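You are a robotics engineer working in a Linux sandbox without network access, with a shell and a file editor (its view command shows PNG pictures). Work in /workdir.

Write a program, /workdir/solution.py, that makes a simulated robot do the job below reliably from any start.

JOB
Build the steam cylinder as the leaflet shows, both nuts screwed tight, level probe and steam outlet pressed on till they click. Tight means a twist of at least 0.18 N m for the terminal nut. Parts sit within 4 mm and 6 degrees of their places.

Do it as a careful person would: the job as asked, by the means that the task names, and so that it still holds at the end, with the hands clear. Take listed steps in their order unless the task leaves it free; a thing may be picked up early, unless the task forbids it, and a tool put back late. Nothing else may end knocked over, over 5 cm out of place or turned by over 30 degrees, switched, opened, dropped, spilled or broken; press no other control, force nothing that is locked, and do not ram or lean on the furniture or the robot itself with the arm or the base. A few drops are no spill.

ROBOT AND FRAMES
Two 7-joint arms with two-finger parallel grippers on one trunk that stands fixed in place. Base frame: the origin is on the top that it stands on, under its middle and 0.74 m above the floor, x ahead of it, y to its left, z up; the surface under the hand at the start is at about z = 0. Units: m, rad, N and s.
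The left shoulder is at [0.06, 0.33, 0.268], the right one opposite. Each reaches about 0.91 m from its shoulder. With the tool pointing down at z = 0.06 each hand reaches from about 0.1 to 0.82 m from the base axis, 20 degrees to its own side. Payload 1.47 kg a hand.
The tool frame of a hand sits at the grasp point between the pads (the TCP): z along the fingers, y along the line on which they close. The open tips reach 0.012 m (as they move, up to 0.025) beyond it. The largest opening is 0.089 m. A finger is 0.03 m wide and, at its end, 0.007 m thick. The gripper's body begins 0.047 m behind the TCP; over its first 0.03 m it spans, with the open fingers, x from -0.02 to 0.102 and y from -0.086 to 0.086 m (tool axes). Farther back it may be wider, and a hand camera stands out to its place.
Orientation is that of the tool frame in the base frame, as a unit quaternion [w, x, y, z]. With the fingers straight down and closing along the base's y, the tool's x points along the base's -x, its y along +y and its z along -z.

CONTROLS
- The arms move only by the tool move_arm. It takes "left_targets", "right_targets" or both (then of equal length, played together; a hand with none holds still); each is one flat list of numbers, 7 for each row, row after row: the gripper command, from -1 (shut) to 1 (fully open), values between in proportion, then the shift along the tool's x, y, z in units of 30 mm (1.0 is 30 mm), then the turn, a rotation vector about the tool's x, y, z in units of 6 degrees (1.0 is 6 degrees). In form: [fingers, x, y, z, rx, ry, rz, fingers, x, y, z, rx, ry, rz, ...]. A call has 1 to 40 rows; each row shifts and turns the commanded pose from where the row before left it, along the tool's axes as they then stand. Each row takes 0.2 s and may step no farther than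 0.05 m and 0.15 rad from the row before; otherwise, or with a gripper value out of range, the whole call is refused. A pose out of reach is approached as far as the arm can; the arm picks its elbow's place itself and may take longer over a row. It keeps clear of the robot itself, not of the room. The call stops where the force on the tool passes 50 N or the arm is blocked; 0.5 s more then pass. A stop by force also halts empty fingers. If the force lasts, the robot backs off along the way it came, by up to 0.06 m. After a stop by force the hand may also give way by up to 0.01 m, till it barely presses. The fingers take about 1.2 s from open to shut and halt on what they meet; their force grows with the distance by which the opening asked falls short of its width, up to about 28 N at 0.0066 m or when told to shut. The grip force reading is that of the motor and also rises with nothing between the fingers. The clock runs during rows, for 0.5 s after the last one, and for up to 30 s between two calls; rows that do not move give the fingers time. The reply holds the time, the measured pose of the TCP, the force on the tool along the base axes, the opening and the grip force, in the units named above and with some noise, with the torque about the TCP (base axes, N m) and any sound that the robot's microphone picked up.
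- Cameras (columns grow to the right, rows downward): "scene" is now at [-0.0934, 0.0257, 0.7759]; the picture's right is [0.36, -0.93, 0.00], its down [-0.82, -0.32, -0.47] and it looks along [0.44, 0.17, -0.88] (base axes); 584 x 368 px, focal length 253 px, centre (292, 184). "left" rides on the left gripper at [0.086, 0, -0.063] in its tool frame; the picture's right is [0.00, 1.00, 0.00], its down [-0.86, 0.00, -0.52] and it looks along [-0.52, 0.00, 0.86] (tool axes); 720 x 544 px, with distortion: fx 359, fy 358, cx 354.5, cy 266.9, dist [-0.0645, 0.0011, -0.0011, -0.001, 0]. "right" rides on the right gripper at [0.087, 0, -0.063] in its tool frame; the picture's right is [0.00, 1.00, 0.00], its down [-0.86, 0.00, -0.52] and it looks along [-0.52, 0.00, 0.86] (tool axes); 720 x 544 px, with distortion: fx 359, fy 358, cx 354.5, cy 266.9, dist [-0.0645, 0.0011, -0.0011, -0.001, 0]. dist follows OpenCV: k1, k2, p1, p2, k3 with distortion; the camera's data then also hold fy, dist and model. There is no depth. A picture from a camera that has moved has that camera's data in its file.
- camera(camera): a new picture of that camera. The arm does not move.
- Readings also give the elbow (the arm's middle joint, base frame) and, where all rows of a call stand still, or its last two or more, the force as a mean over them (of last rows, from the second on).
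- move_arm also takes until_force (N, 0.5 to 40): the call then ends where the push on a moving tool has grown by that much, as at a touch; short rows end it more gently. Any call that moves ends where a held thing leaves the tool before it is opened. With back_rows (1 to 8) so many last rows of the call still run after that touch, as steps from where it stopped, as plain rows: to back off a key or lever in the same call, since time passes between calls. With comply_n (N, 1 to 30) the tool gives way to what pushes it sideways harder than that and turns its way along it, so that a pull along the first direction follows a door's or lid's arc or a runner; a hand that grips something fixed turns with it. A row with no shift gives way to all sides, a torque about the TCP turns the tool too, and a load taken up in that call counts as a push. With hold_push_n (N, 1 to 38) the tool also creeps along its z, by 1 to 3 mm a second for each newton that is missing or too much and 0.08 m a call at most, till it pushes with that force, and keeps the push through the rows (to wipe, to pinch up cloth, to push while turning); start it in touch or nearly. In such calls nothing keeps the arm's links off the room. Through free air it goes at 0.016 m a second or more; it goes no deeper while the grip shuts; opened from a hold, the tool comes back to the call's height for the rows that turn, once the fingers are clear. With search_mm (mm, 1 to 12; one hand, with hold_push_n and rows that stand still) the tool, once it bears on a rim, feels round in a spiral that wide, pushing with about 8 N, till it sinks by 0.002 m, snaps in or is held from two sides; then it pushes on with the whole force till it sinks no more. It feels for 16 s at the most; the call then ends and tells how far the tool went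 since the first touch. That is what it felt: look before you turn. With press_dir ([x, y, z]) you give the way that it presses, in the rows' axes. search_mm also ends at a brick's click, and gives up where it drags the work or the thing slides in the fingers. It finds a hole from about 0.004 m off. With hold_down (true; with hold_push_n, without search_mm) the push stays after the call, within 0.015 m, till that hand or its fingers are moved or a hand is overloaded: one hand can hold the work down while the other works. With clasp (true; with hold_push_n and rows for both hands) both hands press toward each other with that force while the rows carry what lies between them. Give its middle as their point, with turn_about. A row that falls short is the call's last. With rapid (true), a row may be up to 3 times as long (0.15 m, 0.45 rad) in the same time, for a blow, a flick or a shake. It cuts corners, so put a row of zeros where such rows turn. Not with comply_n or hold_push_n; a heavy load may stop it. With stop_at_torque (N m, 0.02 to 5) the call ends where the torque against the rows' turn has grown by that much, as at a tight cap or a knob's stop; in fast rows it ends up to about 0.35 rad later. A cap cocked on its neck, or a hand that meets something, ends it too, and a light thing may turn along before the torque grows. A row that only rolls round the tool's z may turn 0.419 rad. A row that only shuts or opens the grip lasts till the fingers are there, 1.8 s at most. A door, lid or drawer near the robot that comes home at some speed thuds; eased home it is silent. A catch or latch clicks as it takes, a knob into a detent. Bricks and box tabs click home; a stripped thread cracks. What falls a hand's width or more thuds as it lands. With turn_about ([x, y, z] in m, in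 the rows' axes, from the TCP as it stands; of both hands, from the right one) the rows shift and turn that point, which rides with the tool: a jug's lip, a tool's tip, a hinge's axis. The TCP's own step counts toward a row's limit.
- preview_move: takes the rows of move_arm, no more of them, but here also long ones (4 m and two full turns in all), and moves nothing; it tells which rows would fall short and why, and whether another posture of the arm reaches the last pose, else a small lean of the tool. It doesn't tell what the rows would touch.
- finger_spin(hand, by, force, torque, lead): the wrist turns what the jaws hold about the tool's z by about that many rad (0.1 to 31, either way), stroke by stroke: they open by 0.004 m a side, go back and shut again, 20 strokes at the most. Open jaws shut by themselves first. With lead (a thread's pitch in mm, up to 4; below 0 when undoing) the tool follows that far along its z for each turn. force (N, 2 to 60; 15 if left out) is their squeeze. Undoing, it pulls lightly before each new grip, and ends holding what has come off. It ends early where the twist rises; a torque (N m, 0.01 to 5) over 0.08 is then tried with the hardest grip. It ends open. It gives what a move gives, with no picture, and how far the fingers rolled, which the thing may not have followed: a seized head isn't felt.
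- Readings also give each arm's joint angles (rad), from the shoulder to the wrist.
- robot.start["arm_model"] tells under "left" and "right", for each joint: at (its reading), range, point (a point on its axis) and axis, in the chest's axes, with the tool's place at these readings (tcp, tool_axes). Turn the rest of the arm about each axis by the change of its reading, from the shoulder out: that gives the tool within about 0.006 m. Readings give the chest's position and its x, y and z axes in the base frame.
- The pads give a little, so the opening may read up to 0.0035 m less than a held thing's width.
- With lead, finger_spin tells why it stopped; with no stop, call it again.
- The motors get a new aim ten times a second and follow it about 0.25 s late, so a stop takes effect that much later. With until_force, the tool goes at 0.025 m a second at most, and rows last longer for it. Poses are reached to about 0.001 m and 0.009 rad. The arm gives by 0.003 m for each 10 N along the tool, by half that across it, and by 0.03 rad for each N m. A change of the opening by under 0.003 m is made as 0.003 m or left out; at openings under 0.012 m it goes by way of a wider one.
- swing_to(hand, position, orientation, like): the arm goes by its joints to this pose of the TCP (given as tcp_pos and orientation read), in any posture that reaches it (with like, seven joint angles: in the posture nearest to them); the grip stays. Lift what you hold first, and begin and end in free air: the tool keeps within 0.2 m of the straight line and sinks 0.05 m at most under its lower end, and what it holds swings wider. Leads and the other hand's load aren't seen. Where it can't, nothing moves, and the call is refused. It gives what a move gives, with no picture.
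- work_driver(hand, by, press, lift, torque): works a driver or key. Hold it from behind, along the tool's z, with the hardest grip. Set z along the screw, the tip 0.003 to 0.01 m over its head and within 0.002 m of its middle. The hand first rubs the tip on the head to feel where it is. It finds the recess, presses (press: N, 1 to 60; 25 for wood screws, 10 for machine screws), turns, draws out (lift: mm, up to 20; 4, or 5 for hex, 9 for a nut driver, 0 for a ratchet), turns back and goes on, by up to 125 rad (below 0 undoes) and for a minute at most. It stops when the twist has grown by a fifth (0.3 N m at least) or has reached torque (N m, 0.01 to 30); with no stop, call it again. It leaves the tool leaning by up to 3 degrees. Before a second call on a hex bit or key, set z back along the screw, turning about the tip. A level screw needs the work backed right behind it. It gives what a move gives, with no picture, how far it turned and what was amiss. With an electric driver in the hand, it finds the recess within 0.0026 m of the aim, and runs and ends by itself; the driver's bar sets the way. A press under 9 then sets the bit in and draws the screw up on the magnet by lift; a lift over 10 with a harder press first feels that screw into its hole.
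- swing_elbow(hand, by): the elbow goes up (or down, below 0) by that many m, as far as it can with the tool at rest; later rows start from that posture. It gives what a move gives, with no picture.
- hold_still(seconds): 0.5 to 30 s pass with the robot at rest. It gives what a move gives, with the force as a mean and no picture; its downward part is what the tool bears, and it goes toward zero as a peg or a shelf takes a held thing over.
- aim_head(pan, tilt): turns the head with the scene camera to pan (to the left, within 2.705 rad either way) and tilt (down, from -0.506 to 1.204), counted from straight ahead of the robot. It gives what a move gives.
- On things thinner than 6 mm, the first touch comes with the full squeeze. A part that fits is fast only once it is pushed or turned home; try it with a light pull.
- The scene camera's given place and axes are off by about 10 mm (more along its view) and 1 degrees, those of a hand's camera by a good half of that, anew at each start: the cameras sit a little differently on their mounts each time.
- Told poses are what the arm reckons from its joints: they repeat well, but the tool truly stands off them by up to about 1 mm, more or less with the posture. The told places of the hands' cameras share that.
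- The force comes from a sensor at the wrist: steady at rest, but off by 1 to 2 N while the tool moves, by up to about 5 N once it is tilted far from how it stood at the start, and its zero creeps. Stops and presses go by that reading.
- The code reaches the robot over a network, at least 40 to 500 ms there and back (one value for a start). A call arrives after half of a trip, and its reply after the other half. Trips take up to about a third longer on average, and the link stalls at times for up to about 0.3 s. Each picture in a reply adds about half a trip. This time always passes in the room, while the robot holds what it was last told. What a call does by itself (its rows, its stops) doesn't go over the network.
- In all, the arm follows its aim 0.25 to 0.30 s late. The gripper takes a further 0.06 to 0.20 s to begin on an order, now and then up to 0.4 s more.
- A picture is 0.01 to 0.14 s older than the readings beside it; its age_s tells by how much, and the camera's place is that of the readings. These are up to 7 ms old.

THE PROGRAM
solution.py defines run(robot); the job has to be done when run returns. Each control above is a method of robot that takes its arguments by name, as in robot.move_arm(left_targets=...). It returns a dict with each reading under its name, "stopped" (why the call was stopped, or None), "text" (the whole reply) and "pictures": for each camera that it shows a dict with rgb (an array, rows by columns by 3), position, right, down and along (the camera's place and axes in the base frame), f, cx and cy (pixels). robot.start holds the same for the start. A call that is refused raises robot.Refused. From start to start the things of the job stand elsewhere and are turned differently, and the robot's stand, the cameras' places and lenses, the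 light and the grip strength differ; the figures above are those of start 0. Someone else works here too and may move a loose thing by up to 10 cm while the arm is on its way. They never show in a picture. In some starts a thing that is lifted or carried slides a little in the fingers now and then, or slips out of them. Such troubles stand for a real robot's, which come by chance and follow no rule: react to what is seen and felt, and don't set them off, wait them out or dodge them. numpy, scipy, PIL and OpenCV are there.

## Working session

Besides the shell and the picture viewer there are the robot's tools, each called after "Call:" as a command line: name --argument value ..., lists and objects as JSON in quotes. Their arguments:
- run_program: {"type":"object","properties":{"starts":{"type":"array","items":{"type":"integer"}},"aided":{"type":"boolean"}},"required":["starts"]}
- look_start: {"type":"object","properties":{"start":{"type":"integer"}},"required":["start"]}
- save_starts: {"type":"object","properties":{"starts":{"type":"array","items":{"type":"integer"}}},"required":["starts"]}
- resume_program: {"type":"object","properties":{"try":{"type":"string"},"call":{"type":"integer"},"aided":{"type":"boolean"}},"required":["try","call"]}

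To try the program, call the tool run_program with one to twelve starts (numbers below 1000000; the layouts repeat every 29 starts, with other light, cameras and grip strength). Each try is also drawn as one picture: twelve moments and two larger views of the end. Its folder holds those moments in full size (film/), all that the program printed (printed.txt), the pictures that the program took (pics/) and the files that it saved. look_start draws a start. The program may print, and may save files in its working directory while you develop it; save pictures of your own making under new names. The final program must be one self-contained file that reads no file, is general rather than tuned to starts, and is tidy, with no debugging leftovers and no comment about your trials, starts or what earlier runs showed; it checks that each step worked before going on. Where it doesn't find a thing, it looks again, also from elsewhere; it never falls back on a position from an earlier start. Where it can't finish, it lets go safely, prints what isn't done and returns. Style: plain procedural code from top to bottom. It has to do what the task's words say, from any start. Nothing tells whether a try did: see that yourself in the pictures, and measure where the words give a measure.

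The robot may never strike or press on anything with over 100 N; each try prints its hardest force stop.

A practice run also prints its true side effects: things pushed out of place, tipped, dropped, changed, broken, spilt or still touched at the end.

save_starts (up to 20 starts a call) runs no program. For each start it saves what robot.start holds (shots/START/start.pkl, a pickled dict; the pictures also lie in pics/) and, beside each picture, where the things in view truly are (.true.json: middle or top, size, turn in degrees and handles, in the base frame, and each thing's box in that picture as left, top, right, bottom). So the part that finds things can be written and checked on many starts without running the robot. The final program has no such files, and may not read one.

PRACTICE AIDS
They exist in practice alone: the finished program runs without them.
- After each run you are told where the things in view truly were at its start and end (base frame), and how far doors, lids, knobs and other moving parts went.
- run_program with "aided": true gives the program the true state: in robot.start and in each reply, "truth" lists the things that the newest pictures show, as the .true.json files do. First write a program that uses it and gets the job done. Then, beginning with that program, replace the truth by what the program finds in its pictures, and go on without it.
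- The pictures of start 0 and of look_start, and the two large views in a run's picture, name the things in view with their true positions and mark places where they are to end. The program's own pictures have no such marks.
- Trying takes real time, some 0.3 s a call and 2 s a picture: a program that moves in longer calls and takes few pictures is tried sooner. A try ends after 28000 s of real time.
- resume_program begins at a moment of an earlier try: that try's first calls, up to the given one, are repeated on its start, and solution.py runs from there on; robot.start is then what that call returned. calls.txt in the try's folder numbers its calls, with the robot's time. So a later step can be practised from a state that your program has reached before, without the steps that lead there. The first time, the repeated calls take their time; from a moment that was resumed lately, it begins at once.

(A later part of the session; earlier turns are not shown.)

Call:
run_program --starts '[196,190,175,178,181,185,186,193,199,202,184,201]' --aided true

```text
start 196: the program ran to its end; ended at 1476 s after 833 calls; force stops 0; side effects: none; picture: runs/029_start196/film.png
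truly, at the start (base frame, m): tall strainer middle [0.467, -0.099, 0.066], turned -52.0 degrees; electrode middle [0.43, 0.018, 0.092], turned -90.0 degrees; electrode middle [0.43, -0.047, 0.092], turned -90.0 degrees; spacer bar middle [0.225, 0.18, 0.027], turned -90.0 degrees; rim gasket middle [0.27, 0.37, 0.025], turned -90.0 degrees; cylinder lid middle [0.44, 0.37, 0.024], turned -90.0 degrees; sealing washer middle [0.32, 0.02, 0.024], turned -90.0 degrees; sealing washer middle [0.32, -0.04, 0.024], turned -90.0 degrees; terminal nut middle [0.223, -0.005, 0.019], turned -161.0 degrees; terminal nut middle [0.294, -0.187, 0.019], turned -113.0 degrees; level probe middle [0.186, 0.138, 0.02], turned 39.0 degrees; steam outlet middle [0.198, -0.072, 0.027], turned 116.0 degrees; cylinder shell middle [0.355, 0.18, 0.081], turned -90.0 degrees; cylinder kit board middle [0.355, 0.18, 0.024], turned -90.0 degrees; cylinder leaflet middle [0.637, 0.395, 0.133], turned -90.0 degrees; blue work t-shirt middle [0.358, -0.358, 0.048], its own corners (two of the hem, then the upper outer ends) [[0.349, -0.265, 0.009], [0.377, -0.369, 0.006], [0.228, -0.278, 0.016], [0.417, -0.289, 0.005]], the middle of its top edge [0.325, -0.467, 0.009], 12% lying open
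truly, at the end (base frame, m): electrode middle [0.355, 0.13, 0.104], turned -91.0 degrees; electrode middle [0.355, 0.23, 0.104], turned -91.0 degrees; rim gasket middle [0.356, 0.18, 0.14], turned -161.0 degrees; cylinder lid middle [0.356, 0.18, 0.154], turned -90.0 degrees; sealing washer middle [0.356, 0.13, 0.164], turned -40.0 degrees; sealing washer middle [0.355, 0.23, 0.164], turned -80.0 degrees; terminal nut middle [0.355, 0.13, 0.174], turned -126.0 degrees; terminal nut middle [0.355, 0.23, 0.174], turned -78.0 degrees; level probe middle [0.308, 0.179, 0.15], turned -19.0 degrees; steam outlet middle [0.356, 0.18, 0.173], turned -102.0 degrees; blue work t-shirt middle [0.358, -0.358, 0.048], its own corners (two of the hem, then the upper outer ends) [[0.349, -0.265, 0.009], [0.377, -0.369, 0.006], [0.228, -0.278, 0.016], [0.417, -0.289, 0.005]], the middle of its top edge [0.325, -0.467, 0.009], 12% lying open; white laundry tote middle [0.335, -0.366, 0.038], turned -180.0 degrees; red lead middle [0.381, 0.65, 0.003]; yellow lead middle [0.381, 0.698, 0.003]; green lead middle [0.381, 0.744, 0.003]; blue lead middle [0.381, 0.791, 0.003]
Trying again: the left hand was stopped: stopped in row 7 (left hand): the held thing left the tool; the commanded pose is now the measured one
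The steam cylinder is built.

start 190: the program ran to its end; ended at 1410 s after 798 calls; force stops 0; side effects: none; picture: runs/029_start190/film.png
truly, at the start (base frame, m): tall strainer middle [0.465, -0.207, 0.066], turned 148.0 degrees; electrode middle [0.43, -0.032, 0.092], turned -90.0 degrees; electrode middle [0.43, -0.097, 0.092], turned -90.0 degrees; spacer bar middle [0.225, 0.13, 0.027], turned -90.0 degrees; rim gasket middle [0.27, 0.32, 0.025], turned -90.0 degrees; cylinder lid middle [0.44, 0.32, 0.024], turned -90.0 degrees; sealing washer middle [0.32, -0.03, 0.024], turned -90.0 degrees; sealing washer middle [0.32, -0.09, 0.024], turned -90.0 degrees; terminal nut middle [0.293, 0.019, 0.019], turned -169.0 degrees; terminal nut middle [0.296, -0.222, 0.019], turned 105.0 degrees; level probe middle [0.181, -0.085, 0.014], turned -125.0 degrees; steam outlet middle [0.118, -0.053, 0.015], turned 81.0 degrees; cylinder shell middle [0.355, 0.13, 0.081], turned -90.0 degrees; blue work t-shirt middle [0.358, -0.408, 0.048], its own corners (two of the hem, then the upper outer ends) [[0.349, -0.315, 0.009], [0.377, -0.418, 0.006], [0.228, -0.327, 0.016], [0.417, -0.339, 0.005]], the middle of its top edge [0.326, -0.517, 0.009], 12% lying open; white laundry tote middle [0.335, -0.416, 0.038], turned -180.0 degrees; cylinder kit board middle [0.355, 0.13, 0.024], turned -90.0 degrees
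truly, at the end (base frame, m): electrode middle [0.355, 0.08, 0.104], turned -91.0 degrees; electrode middle [0.355, 0.18, 0.104], turned -90.0 degrees; rim gasket middle [0.356, 0.13, 0.14], turned -93.0 degrees; cylinder lid middle [0.355, 0.13, 0.154], turned -89.0 degrees; sealing washer middle [0.354, 0.18, 0.164], turned -68.0 degrees; sealing washer middle [0.356, 0.08, 0.164], turned -80.0 degrees; terminal nut middle [0.355, 0.18, 0.174], turned 178.0 degrees; terminal nut middle [0.355, 0.08, 0.174], turned 132.0 degrees; level probe middle [0.307, 0.13, 0.15], turned -153.0 degrees; steam outlet middle [0.355, 0.13, 0.173], turned -160.0 degrees; blue work t-shirt middle [0.358, -0.408, 0.048], its own corners (two of the hem, then the upper outer ends) [[0.349, -0.315, 0.009], [0.377, -0.418, 0.006], [0.228, -0.327, 0.016], [0.417, -0.339, 0.005]], the middle of its top edge [0.326, -0.517, 0.009], 12% lying open; white laundry tote middle [0.335, -0.416, 0.038], turned -180.0 degrees; red plug middle [0.224, 0.588, 0.007], turned -90.0 degrees; red plug middle [0.224, 0.612, 0.007], turned -90.0 degrees; red lead middle [0.381, 0.601, 0.003]; yellow plug middle [0.224, 0.635, 0.007], turned -90.0 degrees
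The steam cylinder is built.

start 175: the program ran to its end; ended at 1566 s after 905 calls; force stops 0; side effects: none; picture: runs/029_start175/film.png
truly, at the start (base frame, m): tall strainer middle [0.459, 0.012, 0.066], turned 2.0 degrees; electrode middle [0.43, -0.032, 0.092], turned -90.0 degrees; electrode middle [0.43, -0.097, 0.092], turned -90.0 degrees; spacer bar middle [0.225, 0.13, 0.027], turned -90.0 degrees; rim gasket middle [0.27, 0.32, 0.025], turned -90.0 degrees; cylinder lid middle [0.44, 0.32, 0.024], turned -90.0 degrees; sealing washer middle [0.32, -0.03, 0.024], turned -90.0 degrees; sealing washer middle [0.32, -0.09, 0.024], turned -90.0 degrees; terminal nut middle [0.286, -0.208, 0.019], turned -99.0 degrees; terminal nut middle [0.174, 0.098, 0.013], turned 75.0 degrees; level probe middle [0.291, -0.264, 0.02], turned 64.0 degrees; steam outlet middle [0.195, -0.13, 0.027], turned -143.0 degrees; cylinder shell middle [0.355, 0.13, 0.081], turned -90.0 degrees; cylinder kit board middle [0.355, 0.13, 0.024], turned -90.0 degrees; blue work t-shirt middle [0.358, -0.408, 0.048], its own corners (two of the hem, then the upper outer ends) [[0.349, -0.315, 0.009], [0.377, -0.418, 0.006], [0.228, -0.327, 0.016], [0.417, -0.339, 0.005]], the middle of its top edge [0.326, -0.517, 0.009], 12% lying open; white laundry tote middle [0.335, -0.416, 0.038], turned -180.0 degrees
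truly, at the end (base frame, m): electrode middle [0.356, 0.18, 0.104], turned -90.0 degrees; electrode middle [0.355, 0.08, 0.104], turned -91.0 degrees; cylinder lid middle [0.356, 0.13, 0.154], turned -90.0 degrees; sealing washer middle [0.356, 0.08, 0.164], turned -70.0 degrees; terminal nut middle [0.356, 0.18, 0.174], turned -66.0 degrees; terminal nut middle [0.355, 0.08, 0.174], turned 74.0 degrees; level probe middle [0.308, 0.13, 0.15], turned 69.0 degrees; steam outlet middle [0.356, 0.13, 0.173], turned 18.0 degrees; blue work t-shirt middle [0.358, -0.408, 0.048], its own corners (two of the hem, then the upper outer ends) [[0.349, -0.315, 0.009], [0.377, -0.418, 0.006], [0.228, -0.327, 0.016], [0.417, -0.339, 0.005]], the middle of its top edge [0.326, -0.517, 0.009], 12% lying open; white laundry tote middle [0.335, -0.416, 0.038], turned -180.0 degrees; red lead middle [0.381, 0.601, 0.003]; yellow lead middle [0.381, 0.648, 0.003]; green lead middle [0.381, 0.695, 0.003]; blue lead middle [0.381, 0.741, 0.003]
Trying again: the fingers missed the nut
Trying again: the right hand was stopped: stopped (right hand): the held thing left the tool; the commanded pose is now the measured one
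The steam cylinder is built.

start 178: the program ran to its end; ended at 1653 s after 878 calls; force stops 0; side effects: none; picture: runs/029_start178/film.png
truly, at the start (base frame, m): tall strainer middle [0.5, -0.022, 0.066], turned -155.0 degrees; electrode middle [0.43, 0.068, 0.092], turned -90.0 degrees; electrode middle [0.43, 0.003, 0.092], turned -90.0 degrees; spacer bar middle [0.225, 0.23, 0.027], turned -90.0 degrees; rim gasket middle [0.27, 0.42, 0.025], turned -90.0 degrees; cylinder lid middle [0.44, 0.42, 0.024], turned -90.0 degrees; sealing washer middle [0.32, 0.07, 0.024], turned -90.0 degrees; sealing washer middle [0.32, 0.01, 0.024], turned -90.0 degrees; terminal nut middle [0.212, 0.108, 0.019], turned -131.0 degrees; terminal nut middle [0.157, 0.004, 0.007], turned -44.0 degrees; level probe middle [0.295, -0.097, 0.02], turned 86.0 degrees; steam outlet middle [0.198, -0.057, 0.027], turned 62.0 degrees; cylinder shell middle [0.355, 0.23, 0.081], turned -90.0 degrees; cylinder leaflet middle [0.644, 0.403, 0.133], turned -89.0 degrees; cylinder kit board middle [0.355, 0.23, 0.024], turned -90.0 degrees; red lead middle [0.381, 0.701, 0.003]
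truly, at the end (base frame, m): electrode middle [0.354, 0.279, 0.104], turned -90.0 degrees; electrode middle [0.354, 0.179, 0.104], turned -90.0 degrees; rim gasket middle [0.355, 0.229, 0.14], turned -127.0 degrees; cylinder lid middle [0.354, 0.229, 0.154], turned -90.0 degrees; sealing washer middle [0.354, 0.279, 0.164], turned -57.0 degrees; terminal nut middle [0.354, 0.279, 0.174], turned -79.0 degrees; terminal nut middle [0.355, 0.179, 0.174], turned -40.0 degrees; level probe middle [0.306, 0.229, 0.15], turned -128.0 degrees; steam outlet middle [0.354, 0.229, 0.173], turned -109.0 degrees; blue work t-shirt middle [0.358, -0.308, 0.048], its own corners (two of the hem, then the upper outer ends) [[0.349, -0.215, 0.009], [0.377, -0.318, 0.006], [0.228, -0.227, 0.016], [0.417, -0.239, 0.005]], the middle of its top edge [0.326, -0.417, 0.009], 12% lying open; red plug middle [0.224, 0.688, 0.007], turned -90.0 degrees; red plug middle [0.224, 0.712, 0.007], turned -90.0 degrees; red lead middle [0.381, 0.701, 0.003]; white laundry tote middle [0.335, -0.316, 0.038], turned -180.0 degrees; yellow plug middle [0.224, 0.735, 0.007], turned -90.0 degrees; yellow lead middle [0.381, 0.748, 0.003]
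Trying again: the right hand was stopped: stopped (right hand): the held thing left the tool; the commanded pose is now the measured one
The steam cylinder is built.

start 181: the program ran to its end; ended at 1609 s after 810 calls; force stops 0; side effects: none; picture: runs/029_start181/film.png
truly, at the start (base frame, m): tall strainer middle [0.581, 0.075, 0.015], turned -89.0 degrees; electrode middle [0.43, 0.018, 0.092], turned -90.0 degrees; electrode middle [0.43, -0.047, 0.092], turned -90.0 degrees; spacer bar middle [0.225, 0.18, 0.027], turned -90.0 degrees; rim gasket middle [0.27, 0.37, 0.025], turned -90.0 degrees; cylinder lid middle [0.44, 0.37, 0.024], turned -90.0 degrees; sealing washer middle [0.32, 0.02, 0.024], turned -90.0 degrees; sealing washer middle [0.32, -0.04, 0.024], turned -90.0 degrees; terminal nut middle [0.222, -0.161, 0.019], turned -97.0 degrees; terminal nut middle [0.283, -0.173, 0.019], turned -112.0 degrees; level probe middle [0.337, -0.078, 0.02], turned -61.0 degrees; steam outlet middle [0.225, 0.017, 0.027], turned -81.0 degrees; cylinder shell middle [0.355, 0.18, 0.081], turned -90.0 degrees; cylinder kit board middle [0.355, 0.18, 0.024], turned -90.0 degrees; cylinder leaflet middle [0.641, 0.367, 0.133], turned -91.0 degrees; blue work t-shirt middle [0.358, -0.358, 0.048], its own corners (two of the hem, then the upper outer ends) [[0.349, -0.265, 0.009], [0.377, -0.369, 0.006], [0.228, -0.278, 0.016], [0.417, -0.289, 0.005]], the middle of its top edge [0.325, -0.467, 0.009], 12% lying open
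truly, at the end (base frame, m): electrode middle [0.356, 0.13, 0.104], turned -90.0 degrees; electrode middle [0.355, 0.23, 0.104], turned -90.0 degrees; rim gasket middle [0.356, 0.18, 0.14], turned -129.0 degrees; cylinder lid middle [0.356, 0.18, 0.154], turned -89.0 degrees; sealing washer middle [0.355, 0.23, 0.164], turned -87.0 degrees; sealing washer middle [0.356, 0.13, 0.164], turned -75.0 degrees; terminal nut middle [0.355, 0.23, 0.174], turned -44.0 degrees; terminal nut middle [0.355, 0.13, 0.174], turned -92.0 degrees; level probe middle [0.307, 0.179, 0.151], turned 116.0 degrees; steam outlet middle [0.356, 0.18, 0.173], turned -106.0 degrees; blue work t-shirt middle [0.358, -0.358, 0.048], its own corners (two of the hem, then the upper outer ends) [[0.349, -0.265, 0.009], [0.377, -0.369, 0.006], [0.228, -0.278, 0.016], [0.417, -0.289, 0.005]], the middle of its top edge [0.325, -0.467, 0.009], 12% lying open; white laundry tote middle [0.335, -0.366, 0.038], turned -180.0 degrees; red lead middle [0.381, 0.65, 0.003]; yellow lead middle [0.381, 0.698, 0.003]; green lead middle [0.381, 0.744, 0.003]; blue lead middle [0.381, 0.791, 0.003]
The steam cylinder is built.

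start 185: the program ran to its end; ended at 1651 s after 829 calls; force stops 0; side effects: none; picture: runs/029_start185/film.png
truly, at the start (base frame, m): tall strainer middle [0.52, -0.15, 0.066], turned -167.0 degrees; electrode middle [0.43, -0.082, 0.092], turned -90.0 degrees; electrode middle [0.43, -0.147, 0.092], turned -90.0 degrees; spacer bar middle [0.225, 0.08, 0.027], turned -90.0 degrees; rim gasket middle [0.27, 0.27, 0.025], turned -90.0 degrees; cylinder lid middle [0.44, 0.27, 0.024], turned -90.0 degrees; sealing washer middle [0.32, -0.08, 0.024], turned -90.0 degrees; sealing washer middle [0.32, -0.14, 0.024], turned -90.0 degrees; terminal nut middle [0.177, -0.273, 0.012], turned -62.0 degrees; terminal nut middle [0.207, -0.063, 0.019], turned -117.0 degrees; level probe middle [0.254, -0.308, 0.02], turned 15.0 degrees; steam outlet middle [0.245, -0.247, 0.027], turned 143.0 degrees; cylinder shell middle [0.355, 0.08, 0.081], turned -90.0 degrees; cylinder kit board middle [0.355, 0.08, 0.024], turned -90.0 degrees; cylinder leaflet middle [0.637, 0.295, 0.133], turned -90.0 degrees; blue work t-shirt middle [0.358, -0.458, 0.048], its own corners (two of the hem, then the upper outer ends) [[0.349, -0.365, 0.009], [0.377, -0.469, 0.006], [0.228, -0.378, 0.016], [0.417, -0.389, 0.005]], the middle of its top edge [0.325, -0.567, 0.009], 12% lying open
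truly, at the end (base frame, m): electrode middle [0.354, 0.129, 0.104], turned -91.0 degrees; electrode middle [0.355, 0.029, 0.104], turned -90.0 degrees; cylinder lid middle [0.354, 0.079, 0.154], turned -89.0 degrees; sealing washer middle [0.355, 0.029, 0.164], turned -69.0 degrees; terminal nut middle [0.355, 0.029, 0.174], turned -79.0 degrees; terminal nut middle [0.355, 0.129, 0.174], turned -73.0 degrees; level probe middle [0.306, 0.079, 0.15], turned 52.0 degrees; steam outlet middle [0.354, 0.079, 0.173], turned -29.0 degrees; blue work t-shirt middle [0.358, -0.458, 0.048], its own corners (two of the hem, then the upper outer ends) [[0.349, -0.365, 0.009], [0.377, -0.469, 0.006], [0.228, -0.378, 0.016], [0.417, -0.389, 0.005]], the middle of its top edge [0.325, -0.567, 0.009], 12% lying open; white laundry tote middle [0.335, -0.466, 0.038], turned -180.0 degrees; red plug middle [0.224, 0.562, 0.007], turned -90.0 degrees; red lead middle [0.381, 0.55, 0.003]; yellow lead middle [0.381, 0.598, 0.003]; green lead middle [0.381, 0.644, 0.003]; blue lead middle [0.381, 0.691, 0.003]
The steam cylinder is built.

start 186: the program ran to its end; ended at 1091 s after 613 calls; force stops 0; side effects: none; picture: runs/029_start186/film.png
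truly, at the start (base frame, m): tall strainer middle [0.51, 0.066, 0.066], turned 45.0 degrees; electrode middle [0.43, 0.018, 0.092], turned -90.0 degrees; electrode middle [0.43, -0.047, 0.092], turned -90.0 degrees; spacer bar middle [0.225, 0.18, 0.027], turned -90.0 degrees; rim gasket middle [0.27, 0.37, 0.025], turned -90.0 degrees; cylinder lid middle [0.44, 0.37, 0.024], turned -90.0 degrees; sealing washer middle [0.32, 0.02, 0.024], turned -90.0 degrees; sealing washer middle [0.32, -0.04, 0.024], turned -90.0 degrees; terminal nut middle [0.274, -0.203, 0.019], turned 162.0 degrees; terminal nut middle [0.15, -0.161, 0.007], turned -91.0 degrees; level probe middle [0.303, -0.075, 0.02], turned 1.0 degrees; steam outlet middle [0.246, -0.057, 0.027], turned 89.0 degrees; cylinder leaflet middle [0.637, 0.395, 0.133], turned -90.0 degrees; cylinder shell middle [0.355, 0.18, 0.081], turned -90.0 degrees; cylinder kit board middle [0.355, 0.18, 0.024], turned -90.0 degrees; blue work t-shirt middle [0.358, -0.358, 0.048], its own corners (two of the hem, then the upper outer ends) [[0.349, -0.265, 0.009], [0.377, -0.368, 0.006], [0.228, -0.277, 0.016], [0.417, -0.289, 0.005]], the middle of its top edge [0.326, -0.467, 0.009], 12% lying open
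truly, at the end (base frame, m): terminal nut middle [0.15, -0.162, 0.007], turned -91.0 degrees; level probe middle [0.303, -0.075, 0.02], turned 1.0 degrees; steam outlet middle [0.246, -0.057, 0.027], turned 89.0 degrees; white laundry tote middle [0.335, -0.366, 0.038], turned -180.0 degrees; blue work t-shirt middle [0.358, -0.358, 0.048], its own corners (two of the hem, then the upper outer ends) [[0.349, -0.265, 0.009], [0.377, -0.368, 0.006], [0.228, -0.277, 0.016], [0.417, -0.289, 0.005]], the middle of its top edge [0.326, -0.467, 0.009], 12% lying open; cylinder kit board middle [0.355, 0.18, 0.024], turned -90.0 degrees
Trying again: the fingers met something on their way to the lid
Trying again: the left hand cannot rise
Trying again: the left hand cannot rise
Trying again: the left hand cannot rise
Trying again: the left hand cannot rise
Trying again: the left hand cannot rise
Trying again: the left hand cannot rise
Trying again: the left hand cannot rise
Stopped: the left hand cannot rise
Not done: nut, probe, outlet

start 193: the program ran to its end; ended at 2029 s after 1090 calls; force stops 0; side effects: none; picture: runs/029_start193/film.png
truly, at the start (base frame, m): tall strainer middle [0.443, -0.182, 0.066], turned 93.0 degrees; electrode middle [0.43, 0.018, 0.092], turned -90.0 degrees; electrode middle [0.43, -0.047, 0.092], turned -90.0 degrees; spacer bar middle [0.225, 0.18, 0.027], turned -90.0 degrees; rim gasket middle [0.27, 0.37, 0.025], turned -90.0 degrees; cylinder lid middle [0.44, 0.37, 0.024], turned -90.0 degrees; sealing washer middle [0.32, 0.02, 0.024], turned -90.0 degrees; sealing washer middle [0.32, -0.04, 0.024], turned -90.0 degrees; terminal nut middle [0.24, 0.037, 0.019], turned -47.0 degrees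; terminal nut middle [0.177, 0.236, 0.012], turned -41.0 degrees; level probe middle [0.312, -0.079, 0.02], turned 58.0 degrees; steam outlet middle [0.298, -0.218, 0.027], turned -40.0 degrees; cylinder shell middle [0.355, 0.18, 0.081], turned -90.0 degrees; cylinder kit board middle [0.355, 0.18, 0.024], turned -90.0 degrees; blue work t-shirt middle [0.358, -0.358, 0.048], its own corners (two of the hem, then the upper outer ends) [[0.349, -0.265, 0.009], [0.377, -0.369, 0.006], [0.228, -0.278, 0.016], [0.417, -0.289, 0.005]], the middle of its top edge [0.325, -0.467, 0.009], 12% lying open
truly, at the end (base frame, m): electrode middle [0.356, 0.131, 0.104], turned -91.0 degrees; electrode middle [0.355, 0.231, 0.104], turned -91.0 degrees; cylinder lid middle [0.356, 0.18, 0.154], turned -89.0 degrees; sealing washer middle [0.356, 0.131, 0.164], turned -72.0 degrees; sealing washer middle [0.355, 0.23, 0.164], turned -83.0 degrees; terminal nut middle [0.355, 0.231, 0.174], turned 124.0 degrees; terminal nut middle [0.356, 0.131, 0.174], turned -176.0 degrees; level probe middle [0.308, 0.179, 0.15], turned 118.0 degrees; steam outlet middle [0.356, 0.18, 0.173], turned 33.0 degrees; blue work t-shirt middle [0.358, -0.358, 0.048], its own corners (two of the hem, then the upper outer ends) [[0.349, -0.265, 0.009], [0.377, -0.369, 0.006], [0.228, -0.278, 0.016], [0.417, -0.289, 0.005]], the middle of its top edge [0.325, -0.467, 0.009], 12% lying open; white laundry tote middle [0.335, -0.366, 0.038], turned -180.0 degrees; red lead middle [0.381, 0.65, 0.003]; yellow lead middle [0.381, 0.698, 0.003]; green lead middle [0.381, 0.744, 0.003]; blue lead middle [0.381, 0.791, 0.003]; cylinder leaflet middle [0.643, 0.434, 0.133], turned -89.0 degrees
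Trying again: the fingers missed the nut
Trying again: no way was found to grip the nut
Trying again: no way was found to grip the nut
Trying again: no way was found to grip the nut
Trying again: no way was found to grip the nut
The steam cylinder is built.

start 199: the program ran to its end; ended at 1674 s after 833 calls; force stops 0; side effects: none; picture: runs/029_start199/film.png
truly, at the start (base frame, m): tall strainer middle [0.473, -0.093, 0.066], turned -70.0 degrees; electrode middle [0.43, 0.018, 0.092], turned -90.0 degrees; electrode middle [0.43, -0.047, 0.092], turned -90.0 degrees; spacer bar middle [0.225, 0.18, 0.027], turned -90.0 degrees; rim gasket middle [0.27, 0.37, 0.025], turned -90.0 degrees; cylinder lid middle [0.449, 0.392, 0.024], turned -179.0 degrees; sealing washer middle [0.32, 0.02, 0.024], turned -90.0 degrees; sealing washer middle [0.32, -0.04, 0.024], turned -90.0 degrees; terminal nut middle [0.176, -0.115, 0.013], turned 94.0 degrees; terminal nut middle [0.249, -0.09, 0.019], turned -73.0 degrees; level probe middle [0.211, -0.032, 0.02], turned 0.0 degrees; steam outlet middle [0.26, 0.051, 0.027], turned -124.0 degrees; cylinder shell middle [0.355, 0.18, 0.081], turned -90.0 degrees; cylinder kit board middle [0.355, 0.18, 0.024], turned -90.0 degrees; blue work t-shirt middle [0.358, -0.358, 0.048], its own corners (two of the hem, then the upper outer ends) [[0.349, -0.265, 0.009], [0.377, -0.368, 0.006], [0.228, -0.277, 0.016], [0.417, -0.289, 0.005]], the middle of its top edge [0.326, -0.467, 0.009], 12% lying open; cylinder leaflet middle [0.637, 0.395, 0.133], turned -90.0 degrees
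truly, at the end (base frame, m): electrode middle [0.355, 0.13, 0.104], turned -91.0 degrees; electrode middle [0.355, 0.23, 0.104], turned -91.0 degrees; cylinder lid middle [0.356, 0.18, 0.154], turned -90.0 degrees; sealing washer middle [0.355, 0.13, 0.164], turned -107.0 degrees; sealing washer middle [0.355, 0.23, 0.164], turned -82.0 degrees; terminal nut middle [0.355, 0.13, 0.174], turned -74.0 degrees; terminal nut middle [0.355, 0.23, 0.174], turned -22.0 degrees; level probe middle [0.308, 0.18, 0.151], turned 40.0 degrees; steam outlet middle [0.356, 0.18, 0.173], turned -93.0 degrees; blue work t-shirt middle [0.358, -0.358, 0.048], its own corners (two of the hem, then the upper outer ends) [[0.349, -0.265, 0.009], [0.377, -0.368, 0.006], [0.228, -0.277, 0.016], [0.417, -0.289, 0.005]], the middle of its top edge [0.326, -0.467, 0.009], 12% lying open; white laundry tote middle [0.335, -0.366, 0.038], turned -180.0 degrees; red lead middle [0.381, 0.651, 0.003]; yellow lead middle [0.381, 0.698, 0.003]; green lead middle [0.381, 0.745, 0.003]; blue lead middle [0.381, 0.791, 0.003]; cylinder leaflet middle [0.637, 0.395, 0.133], turned -90.0 degrees
The steam cylinder is built.

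start 202: the program ran to its end; ended at 107 s after 64 calls; force stops 0; side effects: none; picture: runs/029_start202/film.png
truly, at the start (base frame, m): tall strainer middle [0.495, -0.104, 0.066], turned 37.0 degrees; electrode middle [0.43, 0.018, 0.092], turned -90.0 degrees; electrode middle [0.43, -0.047, 0.092], turned -90.0 degrees; spacer bar middle [0.225, 0.18, 0.027], turned -90.0 degrees; rim gasket middle [0.27, 0.37, 0.025], turned -90.0 degrees; cylinder lid middle [0.44, 0.37, 0.024], turned -90.0 degrees; sealing washer middle [0.32, 0.02, 0.024], turned -90.0 degrees; sealing washer middle [0.32, -0.04, 0.024], turned -90.0 degrees; terminal nut middle [0.256, -0.016, 0.019], turned 21.0 degrees; terminal nut middle [0.176, -0.15, 0.013], turned 89.0 degrees; level probe middle [0.261, -0.124, 0.02], turned 26.0 degrees; steam outlet middle [0.274, -0.206, 0.027], turned 4.0 degrees; cylinder shell middle [0.355, 0.18, 0.081], turned -90.0 degrees; cylinder kit board middle [0.355, 0.18, 0.024], turned -90.0 degrees; blue work t-shirt middle [0.358, -0.358, 0.048], its own corners (two of the hem, then the upper outer ends) [[0.349, -0.265, 0.009], [0.377, -0.368, 0.006], [0.228, -0.277, 0.016], [0.417, -0.289, 0.005]], the middle of its top edge [0.326, -0.467, 0.009], 12% lying open; white laundry tote middle [0.335, -0.366, 0.038], turned -180.0 degrees
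truly, at the end (base frame, m): tall strainer middle [0.495, -0.104, 0.066], turned 37.0 degrees; electrode middle [0.43, 0.018, 0.092], turned -90.0 degrees; electrode middle [0.43, -0.047, 0.092], turned -90.0 degrees; spacer bar middle [0.225, 0.18, 0.027], turned -90.0 degrees; rim gasket middle [0.27, 0.37, 0.025], turned -90.0 degrees; cylinder lid middle [0.44, 0.37, 0.024], turned -90.0 degrees; sealing washer middle [0.32, 0.02, 0.024], turned -90.0 degrees; sealing washer middle [0.32, -0.04, 0.024], turned -90.0 degrees; terminal nut middle [0.256, -0.016, 0.019], turned 21.0 degrees; terminal nut middle [0.176, -0.15, 0.013], turned 89.0 degrees; level probe middle [0.261, -0.124, 0.02], turned 26.0 degrees; steam outlet middle [0.274, -0.206, 0.027], turned 4.0 degrees; blue work t-shirt middle [0.358, -0.358, 0.048], its own corners (two of the hem, then the upper outer ends) [[0.349, -0.265, 0.009], [0.377, -0.368, 0.006], [0.228, -0.277, 0.016], [0.417, -0.289, 0.005]], the middle of its top edge [0.326, -0.467, 0.009], 12% lying open; white laundry tote middle [0.335, -0.366, 0.038], turned -180.0 degrees; red lead middle [0.381, 0.651, 0.003]; yellow lead middle [0.381, 0.698, 0.003]
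Stopped: the left hand was stopped: out of reach
Not done: strainer, electrode, electrode, bar, gasket, lid, washer, washer, nut, nut, probe, outlet

start 184: the program ran to its end; ended at 2345 s after 1090 calls; force stops 0; side effects: none; picture: runs/029_start184/film.png
truly, at the start (base frame, m): tall strainer middle [0.499, -0.017, 0.066], turned -151.0 degrees; electrode middle [0.43, -0.082, 0.092], turned -90.0 degrees; electrode middle [0.43, -0.147, 0.092], turned -90.0 degrees; spacer bar middle [0.225, 0.08, 0.027], turned -90.0 degrees; rim gasket middle [0.27, 0.27, 0.025], turned -90.0 degrees; cylinder lid middle [0.44, 0.27, 0.024], turned -90.0 degrees; sealing washer middle [0.32, -0.08, 0.024], turned -90.0 degrees; sealing washer middle [0.32, -0.14, 0.024], turned -90.0 degrees; terminal nut middle [0.279, -0.235, 0.019], turned -163.0 degrees; terminal nut middle [0.307, -0.037, 0.019], turned -61.0 degrees; level probe middle [0.217, -0.294, 0.02], turned -2.0 degrees; steam outlet middle [0.132, -0.134, 0.015], turned -177.0 degrees; cylinder shell middle [0.355, 0.08, 0.081], turned -90.0 degrees; cylinder kit board middle [0.355, 0.08, 0.024], turned -90.0 degrees; cylinder leaflet middle [0.639, 0.303, 0.133], turned -89.0 degrees
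truly, at the end (base frame, m): tall strainer middle [0.355, 0.081, 0.078], turned -132.0 degrees; electrode middle [0.354, 0.03, 0.104], turned -91.0 degrees; electrode middle [0.355, 0.13, 0.104], turned -91.0 degrees; spacer bar middle [0.355, 0.08, 0.117], turned 90.0 degrees; cylinder lid middle [0.354, 0.08, 0.154], turned -90.0 degrees; sealing washer middle [0.355, 0.03, 0.164], turned -67.0 degrees; terminal nut middle [0.354, 0.03, 0.174], turned -161.0 degrees; terminal nut middle [0.355, 0.13, 0.174], turned 131.0 degrees; level probe middle [0.213, -0.293, 0.02], turned -8.0 degrees; steam outlet middle [0.132, -0.134, 0.015], turned -177.0 degrees; blue work t-shirt middle [0.358, -0.458, 0.048], its own corners (two of the hem, then the upper outer ends) [[0.349, -0.365, 0.009], [0.377, -0.468, 0.006], [0.228, -0.377, 0.016], [0.417, -0.389, 0.005]], the middle of its top edge [0.326, -0.567, 0.009], 12% lying open; white laundry tote middle [0.335, -0.466, 0.038], turned -180.0 degrees; red plug middle [0.224, 0.562, 0.007], turned -90.0 degrees; red plug middle [0.224, 0.538, 0.007], turned -90.0 degrees; yellow plug middle [0.224, 0.585, 0.007], turned -90.0 degrees; red lead middle [0.381, 0.551, 0.003]
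Trying again: the probe cannot be brought to its place in this grip
Trying again: the probe cannot be brought to its place in this grip
Trying again: the probe cannot be brought to its place in this grip
Trying again: the probe cannot be brought to its place in this grip
Trying again: the probe cannot be brought to its place in this grip
Trying again: the probe cannot be brought to its place in this grip
Trying again: the probe cannot be brought to its place in this grip
Stopped: the probe cannot be brought to its place in this grip
Not done: probe, outlet

start 201: the program ran to its end; ended at 1543 s after 872 calls; force stops 0; side effects: none; picture: runs/029_start201/film.png
truly, at the start (base frame, m): tall strainer middle [0.51, 0.058, 0.066], turned 158.0 degrees; electrode middle [0.43, 0.018, 0.092], turned -90.0 degrees; electrode middle [0.43, -0.047, 0.092], turned -90.0 degrees; spacer bar middle [0.225, 0.18, 0.027], turned -90.0 degrees; rim gasket middle [0.27, 0.37, 0.025], turned -90.0 degrees; cylinder lid middle [0.44, 0.37, 0.024], turned -90.0 degrees; sealing washer middle [0.32, 0.02, 0.024], turned -90.0 degrees; sealing washer middle [0.32, -0.04, 0.024], turned -90.0 degrees; terminal nut middle [0.227, -0.082, 0.019], turned -60.0 degrees; terminal nut middle [0.339, -0.176, 0.019], turned -55.0 degrees; level probe middle [0.163, -0.133, 0.008], turned 173.0 degrees; steam outlet middle [0.126, 0.051, 0.015], turned -13.0 degrees; cylinder shell middle [0.355, 0.18, 0.081], turned -90.0 degrees; cylinder kit board middle [0.355, 0.18, 0.024], turned -90.0 degrees; blue work t-shirt middle [0.358, -0.358, 0.048], its own corners (two of the hem, then the upper outer ends) [[0.349, -0.265, 0.009], [0.377, -0.368, 0.006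], [0.228, -0.277, 0.016], [0.417, -0.289, 0.005]], the middle of its top edge [0.326, -0.467, 0.009], 12% lying open; white laundry tote middle [0.335, -0.366, 0.038], turned -180.0 degrees
truly, at the end (base frame, m): electrode middle [0.356, 0.13, 0.104], turned -91.0 degrees; electrode middle [0.355, 0.23, 0.104], turned -91.0 degrees; rim gasket middle [0.356, 0.18, 0.14], turned -126.0 degrees; cylinder lid middle [0.356, 0.18, 0.154], turned -90.0 degrees; sealing washer middle [0.355, 0.23, 0.164], turned -59.0 degrees; sealing washer middle [0.356, 0.13, 0.164], turned -80.0 degrees; terminal nut middle [0.356, 0.13, 0.174], turned -40.0 degrees; terminal nut middle [0.355, 0.23, 0.174], turned -26.0 degrees; level probe middle [0.308, 0.179, 0.15], turned -159.0 degrees; steam outlet middle [0.356, 0.18, 0.173], turned 73.0 degrees; blue work t-shirt middle [0.358, -0.358, 0.048], its own corners (two of the hem, then the upper outer ends) [[0.349, -0.265, 0.009], [0.377, -0.368, 0.006], [0.228, -0.277, 0.016], [0.417, -0.289, 0.005]], the middle of its top edge [0.326, -0.467, 0.009], 12% lying open; white laundry tote middle [0.335, -0.366, 0.038], turned -180.0 degrees; red lead middle [0.381, 0.651, 0.003]; yellow lead middle [0.381, 0.698, 0.003]; green lead middle [0.381, 0.745, 0.003]; blue lead middle [0.381, 0.791, 0.003]
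Trying again: the strainer has slipped
Trying again: the right hand was stopped: stopped in row 6 (right hand): the held thing left the tool; the commanded pose is now the measured one
The steam cylinder is built.
```

```bash
cd /workdir && echo == 202; cut -c1-330 runs/029_start202/log.txt; tail -9 runs/029_start202/calls.log | cut -c1-420; echo == 186; grep -n -B10 -A6 -m1 "cannot rise" runs/029_start186/log.txt | cut -c1-330; tail -8 runs/029_start186/calls.log | cut -c1-300
```

```text
== 202
  23.9    3 #16 cal left 0.64 [355.4, 180.4, 0.0] 0.0 [-2.7, -0.1, -4.6]
  56.8    5 #32 cal right 0.67 [356.1, 180.1, 0.0] -0.0 [-3.9, -0.5, 7.6]
  72.1   11 #38   identify v13,14 0.58 strainer [496.3, -104.1, 65.3] t0.0 h-0 ERR [1.3, -0.1, -0.7] true t0 y37
  72.1   24 #38   lead 1 v1,2,7,8 0.21 nut [271.1, -140.4, 18.9] t180.0 h-180 ERR [95.1, 9.6, 5.9] true t90 y89
  72.1   24 #38   lead 2 v1,2,7,8 0.20 nut [172.7, -149.9, 12.0] t156.5 h-148 ERR [-3.3, 0.1, -1.0] true t90 y89
  94.6   25 #41   PREVIEW left [172.0, -150.4, 130.2] y90 l0 left hand would fall short: row 2, 3, 4 (row 2: the arm would meet the other arm; short by 0.006 m and 0.0 rad; another posture of the arm reaches the last pose)
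  95.8   25 #42   PREVIEW left [172.0, -150.4, 130.2] y90 l0 left hand would fall short: row 3, 4, 5 (row 3: the arm would meet the other arm; short by 0.006 m and 0.0 rad; another posture of the arm reaches the last pose)
  99.1   25 #44 PRINT Stopped: the left hand was stopped: out of reach
 106.5   25 #46 PRINT Not done: strainer, electrode, electrode, bar, gasket, lid, washer, washer, nut, nut, probe, outlet
  72.1   10 #38 camera right
  88.2   24 #39 move_ r  p [495.9, -104.4, 285.6] y-225 l0 q [23, 2, 4, 105, 0, 73, 72] F [0.1, 0.4, -0.1] w 0.0887 
  91.2   24 #40 swing r  p [299.3, -520.0, 329.6] y-180 l-0 q [-37, -34, -1, 131, -1, 83, -38] F [0.2, 0.0, 0.0] w 0.0887 
  94.6   25 #41 swing l  p [172.1, -150.8, 285.0] y-270 l-0 q [63, 3, 14, 104, -1, 73, -12] F [0.2, 0.1, -0.1] w 0.0887 
  95.8   25 #42 swing l  p [158.1, -92.2, 284.6] y90 l0 q [75, -9, 2, 117, 0, 72, -13] F [0.1, 0.3, -0.3] w 0.0887 
  97.1   25 #43 swing l  p [145.1, -33.2, 284.9] y90 l-0 q [74, -21, 3, 128, 1, 72, -14] F [0.1, -0.1, 0.0] w 0.0887 
  99.1   25 #44 move_ l  p [165.0, -121.2, 169.3] y90 l0 q [73, 3, 4, 124, 0, 54, -13] F [0.0, 0.1, -0.2] w 0.0887 left hand out of reach, approached as far as the arm can: row 6 (row 6: the arm would meet the other arm; short by 0.022 m and 0.0 rad)
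 101.9   25 #45 move_ l  p [165.3, -120.4, 285.7] y90 l0 q [144, -7, -63, 111, -7, 73, -8] F [-0.1, -0.1, -0.1] w 0.0887 
 106.5   25 #46 swing l  p [300.1, 550.1, 330.1] y-180 l0 q [-44, -30, 1, 128, 1, 82, -43] F [0.1, 0.2, -0.1] w 0.0887 
== 186
131-1041.9   72 #411   NOSWING left [151.1, -161.7, 285.0] y0 l0
132-1046.6   72 #412   PREVIEW left [151.1, -161.7, 124.5] y0 l0 left hand would fall short: row 3, 4, 5 (row 3: the arm would meet the other arm; short by 0.031 m and 0.0 rad; another posture of the arm reaches the last pose)
133-1048.0   72 #413   NOSWING left [151.1, -161.7, 285.0] y-45 l0
134-1052.3   73 #416   identify v93,94 0.53 nut [150.0, -160.5, 7.1] t180.0 h180 ERR [-0.0, 0.5, 0.1] true t180 y-91
135-1052.3   79 #416   grasp left y89 l0 [150.0, -160.5, 26.3] w 0.0256 open 0.0396 pad [0.0, 0.0, 21.3]
136-1066.2   79 #419   follow v95 0.45 d [0.4, -0.3, 0.0] nut [150.4, -160.8, 7.0] t180.0 h180 ERR [0.4, 0.2, 0.0] true t180 y-91
137-1071.5   79 #421   lay down at [406.6, 320.2, 26.0] t180
138-1073.6   80 #422   PREVIEW left [150.4, -160.8, 285.8] y89 l0 left hand would fall short: row 2, 3, 4, 5, 6 (row 2: the arm would meet the other arm; short by 0.013 m and 0.0 rad; another posture of the arm reaches the last pose)
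139-1073.6   80 #422   PREVIEW left [139.5, -101.8, 285.8] y89 l0 left hand would fall short: row 2, 3, 4, 5, 6 (row 2: the arm would meet the other arm; short by 0.006 m and 0.0 rad; another posture of the arm reaches the last pose)
140-1073.6   80 #422   PREVIEW left [128.7, -42.8, 285.8] y89 l0 left hand would fall short: row 3, 4, 5, 6, 7 (row 3: the arm would meet the other arm; short by 0.012 m and 0.0 rad; another posture of the arm reaches the last pose)
141:1073.6   80 #422 PRINT Trying again: the left hand cannot rise
142-1073.6   80 #422 STEP 9 nut
143-1085.9   80 #427   PREVIEW left [150.4, -160.8, 285.0] y89 l0 left hand would fall short: row 2, 3, 4, 5, 6 (row 2: the arm would meet the other arm; short by 0.022 m and 0.0 rad; another posture of the arm reaches the last pose)
144-1085.9   80 #427   PREVIEW left [139.5, -101.8, 285.0] y89 l0 left hand would fall short: row 2, 3, 4, 5, 6 (row 2: the arm would meet the other arm; short by 0.017 m and 0.0 rad; another posture of the arm reaches the last pose)
145-1085.9   80 #427 PRINT Trying again: the left hand cannot rise
146-1085.9   80 #427 STEP 9 nut
147-1085.9   81 #427   PREVIEW left [150.4, -160.8, 285.0] y89 l0 left hand would fall short: row 2, 3, 4, 5, 6 (row 2: the arm would meet the other arm; short by 0.022 m and 0.0 rad; another posture of the arm reaches the last pose)
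1069.9   79 #420 move_ l {'until_force': 4} p [149.6, -160.5, 25.8] y90 l0 q [95, 25, -15, 122, 11, 35, -19] F [0.0, 1.1, -0.2] w 0.04 
1071.5   79 #421 move_ l  p [149.6, -160.6, 25.8] y90 l0 q [95, 25, -15, 122, 11, 35, -19] F [0.1, 0.9, -0.1] w 0.026 
1073.6   80 #422 move_ l {'until_force': 15} p [149.8, -160.0, 55.7] y90 l0 q [95, 21, -16, 122, 9, 39, -17] F [0.1, 0.9, -0.9] w 0.026 
1075.5   80 #423 move_ l  p [149.9, -160.0, 55.6] y90 l0 q [95, 21, -16, 122, 9, 39, -17] F [-0.2, 0.9, -0.8] w 0.026 
1077.0   80 #424 move_ l  p [149.4, -160.8, 86.9] y90 l0 q [95, 17, -16, 121, 7, 43, -16] F [0.0, 1.0, -0.8] w 0.026 
1082.2   80 #425 move_ l {'until_force': 4} p [149.7, -160.7, 25.9] y90 l-0 q [95, 25, -16, 122, 12, 35, -19] F [0.1, 0.7, -0.2] w 0.026 stopped in row 21 (left hand): TOUCH
1083.3   80 #426 move_ l  p [149.7, -160.6, 25.8] y90 l-0 q [95, 25, -16, 122, 12, 35, -19] F [0.1, 0.9, -0.4] w 0.0332 
1085.9   80 #427 move_ l {'until_force': 15} p [149.9, -160.7, 71.0] y90 l-0 q [96, 19, -17, 121, 8, 41, -17] F [-0.2, 1.1, 0.0] w 0.0332 
```

```bash
cd /workdir && echo == 184; grep -n -B22 -A2 -m1 "cannot be brought" runs/029_start184/log.txt | cut -c1-330;  echo == 193; grep -n -A200 -m1 "STEP 9" runs/029_start193/log.txt | grep -v "review\|seated" | head -44| cut -c1-270
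```

```text
== 184
116-1157.3   60 #411   review v87 [354.0, 80.0, 0.7] -0.1  [[0.355, 0.08, 0.081]]
117-1165.1   60 #415   sink True dz -1.0 F [-1.1, 0.9, 2.3]
118-1179.2   61 #422   review v88,89 [354.4, 80.3, 0.6] 0.1  [[0.355, 0.08, 0.081]]
119-1179.2   61 #422   seated v88,89 0.55 dz 5.4 nut [354.0, 29.6, 179.4] t1.2 h-0 ERR [0.0, 0.6, -0.6] true t0 y-158
120-1179.2   61 #422   grasp left y-151 l0 [354.2, 29.5, 198.3] w None open 0.0396 pad 
121-1190.8   61 #426   follow v90 0.51 d [-1.1, -0.1, 0.0] nut [353.0, 29.4, 179.4] t0.0 h0 ERR [-1.0, 0.4, -0.6] true t0 y-158
122-    1249.0   61 #428 finge l  p [355.0, 29.9, 196.0] y69 l-1 q [32, -7, 13, 130, 3, 58, -68] F [0.1, -0.2, -0.6] w 0.0385 fingers rolled: 14.992 | strokes: 6
123-    1307.1   61 #430 finge l  p [353.8, 29.3, 193.2] y70 l0 q [29, -8, 16, 131, 2, 56, -66] F [0.3, -0.1, -0.7] w 0.0389 fingers rolled: 14.992 | strokes: 6
124-    1350.2   61 #432 finge l  p [354.1, 30.4, 192.4] y-176 l0 q [21, -8, 24, 131, 4, 56, 46] F [0.1, 0.1, -0.4] w 0.0381 fingers rolled: 7.627 | strokes: 5 | stopped: the twist at the wrist rose to the torque asked for
125-1367.1   62 #440   review v91,92 [353.9, 79.9, 0.4] 0.1  [[0.355, 0.08, 0.081]]
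126-1367.1   62 #440   seated v91,92 0.54 dz -0.3 nut [353.7, 30.2, 173.7] t1.3 h0 ERR [-0.3, 0.2, -0.3] true t0 y-161
127-1367.1   62 #440 STEP 10 probe
128-1384.2   65 #448   identify v93,94 0.40 probe [215.7, -292.0, 20.6] t90.0 h-93 ERR [-1.3, 2.0, 0.6] true t90 y-2
129-1384.2   66 #448   grasp right y87 l-45 [215.2, -303.8, 41.7] w 0.016 open 0.0300 pad [-11.0, 0.0, 19.8]
130-1402.5   66 #453   follow v95 0.41 d [0.3, 0.3, 0.0] probe [216.0, -291.8, 20.0] t90.0 h-93 ERR [-1.0, 2.2, 0.0] true t90 y-2
131-1408.9   66 #455   lay down at [237.1, -232.6, 20.0] t90
132-1414.5   67 #457   NOSWING right [235.8, -192.5, 290.3] y-80 l-45
133-1414.5   67 #457   NOSWING right [188.5, -229.4, 290.3] y-80 l-45
134-1414.5   67 #457   NOSWING right [141.2, -266.4, 290.3] y-80 l-45
135-1414.5   67 #457   NOSWING right [235.8, -192.5, 290.3] y-80 l-45
136-1414.5   67 #457   NOSWING right [188.5, -229.4, 290.3] y-80 l-45
137-1414.5   67 #457   NOSWING right [141.2, -266.4, 290.3] y-80 l-45
138:1414.5   67 #457 PRINT Trying again: the probe cannot be brought to its place in this grip
139-1414.5   67 #457 STEP 10 probe
140-1446.9   68 #468   review v96,97 [354.2, 80.0, 0.3] 0.1  [[0.355, 0.08, 0.081]]
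== 193
120: 977.0   66 #431 STEP 9 nut
121- 987.6   68 #438   identify v95,96 0.55 nut [175.5, 236.2, 12.2] t59.5 h-179 ERR [-1.5, 0.2, 0.2] true t58 y-37
122- 987.6  208 #438 PRINT Trying again: no way was found to grip the nut
123- 987.6  208 #438 STEP 9 nut
126-1044.6  221 #453   lead 0 v99,100,101,102 0.27 nut [175.2, 235.6, 12.6] t60.5 h-171 ERR [-1.8, -0.4, 0.6] true t58 y-37
127-1071.5  223 #461   identify v103,104 0.54 nut [175.6, 236.3, 12.0] t59.2 h-179 ERR [-1.4, 0.3, 0.0] true t58 y-37
128-1071.5  223 #461 stock 3 of 3 o[301, -213] t101 p[297, -70] t94 n[174, 236] t59
129-1085.6  224 #469   identify v105,106 0.53 nut [175.6, 236.2, 11.9] t59.3 h180 ERR [-1.4, 0.2, -0.1] true t58 y-37
130-1085.6  365 #469 PRINT Trying again: no way was found to grip the nut
131-1085.6  365 #469 STEP 9 nut
134-1169.3  380 #491   identify v113,114 0.54 nut [175.5, 236.3, 11.9] t59.2 h-179 ERR [-1.5, 0.3, -0.1] true t58 y-37
135-1169.3  380 #491 stock 3 of 3 o[301, -213] t101 p[296, -69] t79 n[174, 236] t59
136-1183.1  381 #499   identify v115,116 0.53 nut [175.7, 236.0, 11.6] t59.2 h-180 ERR [-1.3, 0.0, -0.4] true t58 y-37
137-1183.1  515 #499 PRINT Trying again: no way was found to grip the nut
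138-1183.1  515 #499 STEP 9 nut
141-1265.1  528 #521   identify v123,124 0.52 nut [175.5, 236.1, 11.6] t59.2 h-179 ERR [-1.5, 0.1, -0.4] true t58 y-37
142-1265.1  528 #521 stock 3 of 3 o[301, -213] t101 p[295, -69] t80 n[174, 236] t59
143-1278.9  529 #529   identify v125,126 0.53 nut [175.5, 236.2, 11.7] t59.1 h-179 ERR [-1.5, 0.2, -0.3] true t58 y-37
144-1278.9  671 #529 PRINT Trying again: no way was found to grip the nut
145-1278.9  671 #529 STEP 9 nut
148-1334.3  684 #543   lead 0 v129,130,131,132 0.24 nut [177.7, 234.8, 12.8] t67.7 h169 ERR [0.7, -1.2, 0.8] true t58 y-37
149-1360.0  685 #551   identify v133,134 0.53 nut [175.4, 236.0, 11.7] t59.1 h-180 ERR [-1.6, -0.0, -0.3] true t58 y-37
150-1360.0  685 #551 stock 3 of 3 o[301, -213] t101 p[296, -69] t81 n[174, 236] t59
151-1374.0  686 #559   identify v135,136 0.56 nut [175.4, 236.4, 11.3] t59.1 h-178 ERR [-1.6, 0.4, -0.7] true t58 y-37
152-1374.0  702 #559   grasp left y-170 l33 [174.4, 241.5, 35.6] w 0.0256 open 0.0306 pad [11.0, 0.0, 19.8]
153-1403.5  702 #565   follow v137 0.41 d [0.6, 0.6, -0.0] nut [176.0, 237.0, 12.5] t59.1 h-178 ERR [-1.0, 1.0, 0.5] true t58 y-37
154-1408.2  702 #567   lay down at [436.9, -185.7, 24.8] t90
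155-1422.0  703 #572   grip v138 0.29 d [-0.1, 0.8, -2.3] [0.0, -0.0, 0.4] w 0.0261 nut [441.5, -180.9, 56.6] t89.9 h45 ERR [-0.5, 0.1, 0.6] true t86 y139 PRIOR  [1.0, 0.4, -0.2] 
156-1444.2  704 #583   identify v139,140 0.45 nut [443.6, -181.8, 24.8] t90.0 h45 ERR [-1.4, 0.2, -0.2] true t90 y135
157-1444.2  704 #583   grasp left y45 l-68 [455.9, -169.5, 39.6] w 0.0256 open 0.0396 pad [-8.0, 0.0, 19.8]
158-1458.2  704 #590   follow v141 0.40 d [0.9, 1.3, -0.0] nut [444.5, -180.5, 24.8] t90.0 h45 ERR [-0.5, 1.5, -0.2] true t90 y135
159-1463.0  704 #592   lay down at [443.3, -179.3, 12.0] t0
160-1468.6  705 #595   grip v142 0.6 d [0.1, 0.0, 0.4] [0.0, 0.0, -0.0] w 0.0261 nut [443.8, -179.3, 54.5] t0.2 h15 ERR [0.8, 0.7, 0.5] true t0 y164 PRIOR  [-0.2, 0.4, 0.5] 
161-1491.3  706 #606   identify v143,144 0.46 nut [441.7, -179.5, 19.1] t0.0 h-0 ERR [-1.3, 0.5, 0.1] true t0 y164
162-1491.3  706 #606   grasp right y-156 l0 [441.7, -179.5, 40.8] w 0.0256 open 0.0396 pad [0.0, 0.0, 19.8]
163-1496.0  706 #609   follow v145 0.46 d [0.0, 0.0, -0.0] nut [441.7, -179.5, 19.0] t0.0 h-0 ERR [-1.3, 0.5, 0.0] true t0 y164
164-1510.0  706 #617   grip v146 0.55 d [-0.0, -1.3, -1.6] [-0.1, 0.0, -0.2] w 0.0257 nut [353.7, 131.3, 214.0] t0.1 h-129 ERR [-1.3, 0.3, 1.0] true t1 y-170 PRIOR  [-0.5, -0.8, 0.1] 
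166-1516.2  706 #622   sink True dz 0.2 F [-0.5, 0.7, 4.1]
169-1532.0  707 #631   grasp left y-139 l0 [354.6, 129.8, 199.3] w None open 0.0396 pad 
170-1537.0  707 #635   follow v149 0.53 d [-0.7, 0.6, 0.0] nut [353.8, 130.4, 180.4] t0.0 h0 ERR [-1.2, 0.4, 0.4] true t0 y-172
171-    1592.9  707 #637 finge l  p [354.6, 130.9, 196.0] y81 l-0 q [31, -20, 3, 143, 1, 57, -66] F [0.1, 1.6, 1.3] w 0.0386 fingers rolled: 14.992 | strokes: 6
172-    1650.3  707 #639 finge l  p [354.4, 131.2, 194.1] y81 l-0 q [29, -21, 5, 144, 2, 56, -66] F [-0.1, 1.7, 1.0] w 0.0382 fingers rolled: 14.992 | strokes: 6
173-    1691.8  707 #641 finge l  p [354.2, 131.2, 192.5] y-222 l-0 q [20, -21, 13, 143, 5, 57, -13] F [-0.1, 1.8, 1.3] w 0.0382 fingers rolled: 7.383 | strokes: 5 | stopped: the twist at the wrist rose to the torque asked for
176-1703.8  708 #649 STEP 10 probe
```

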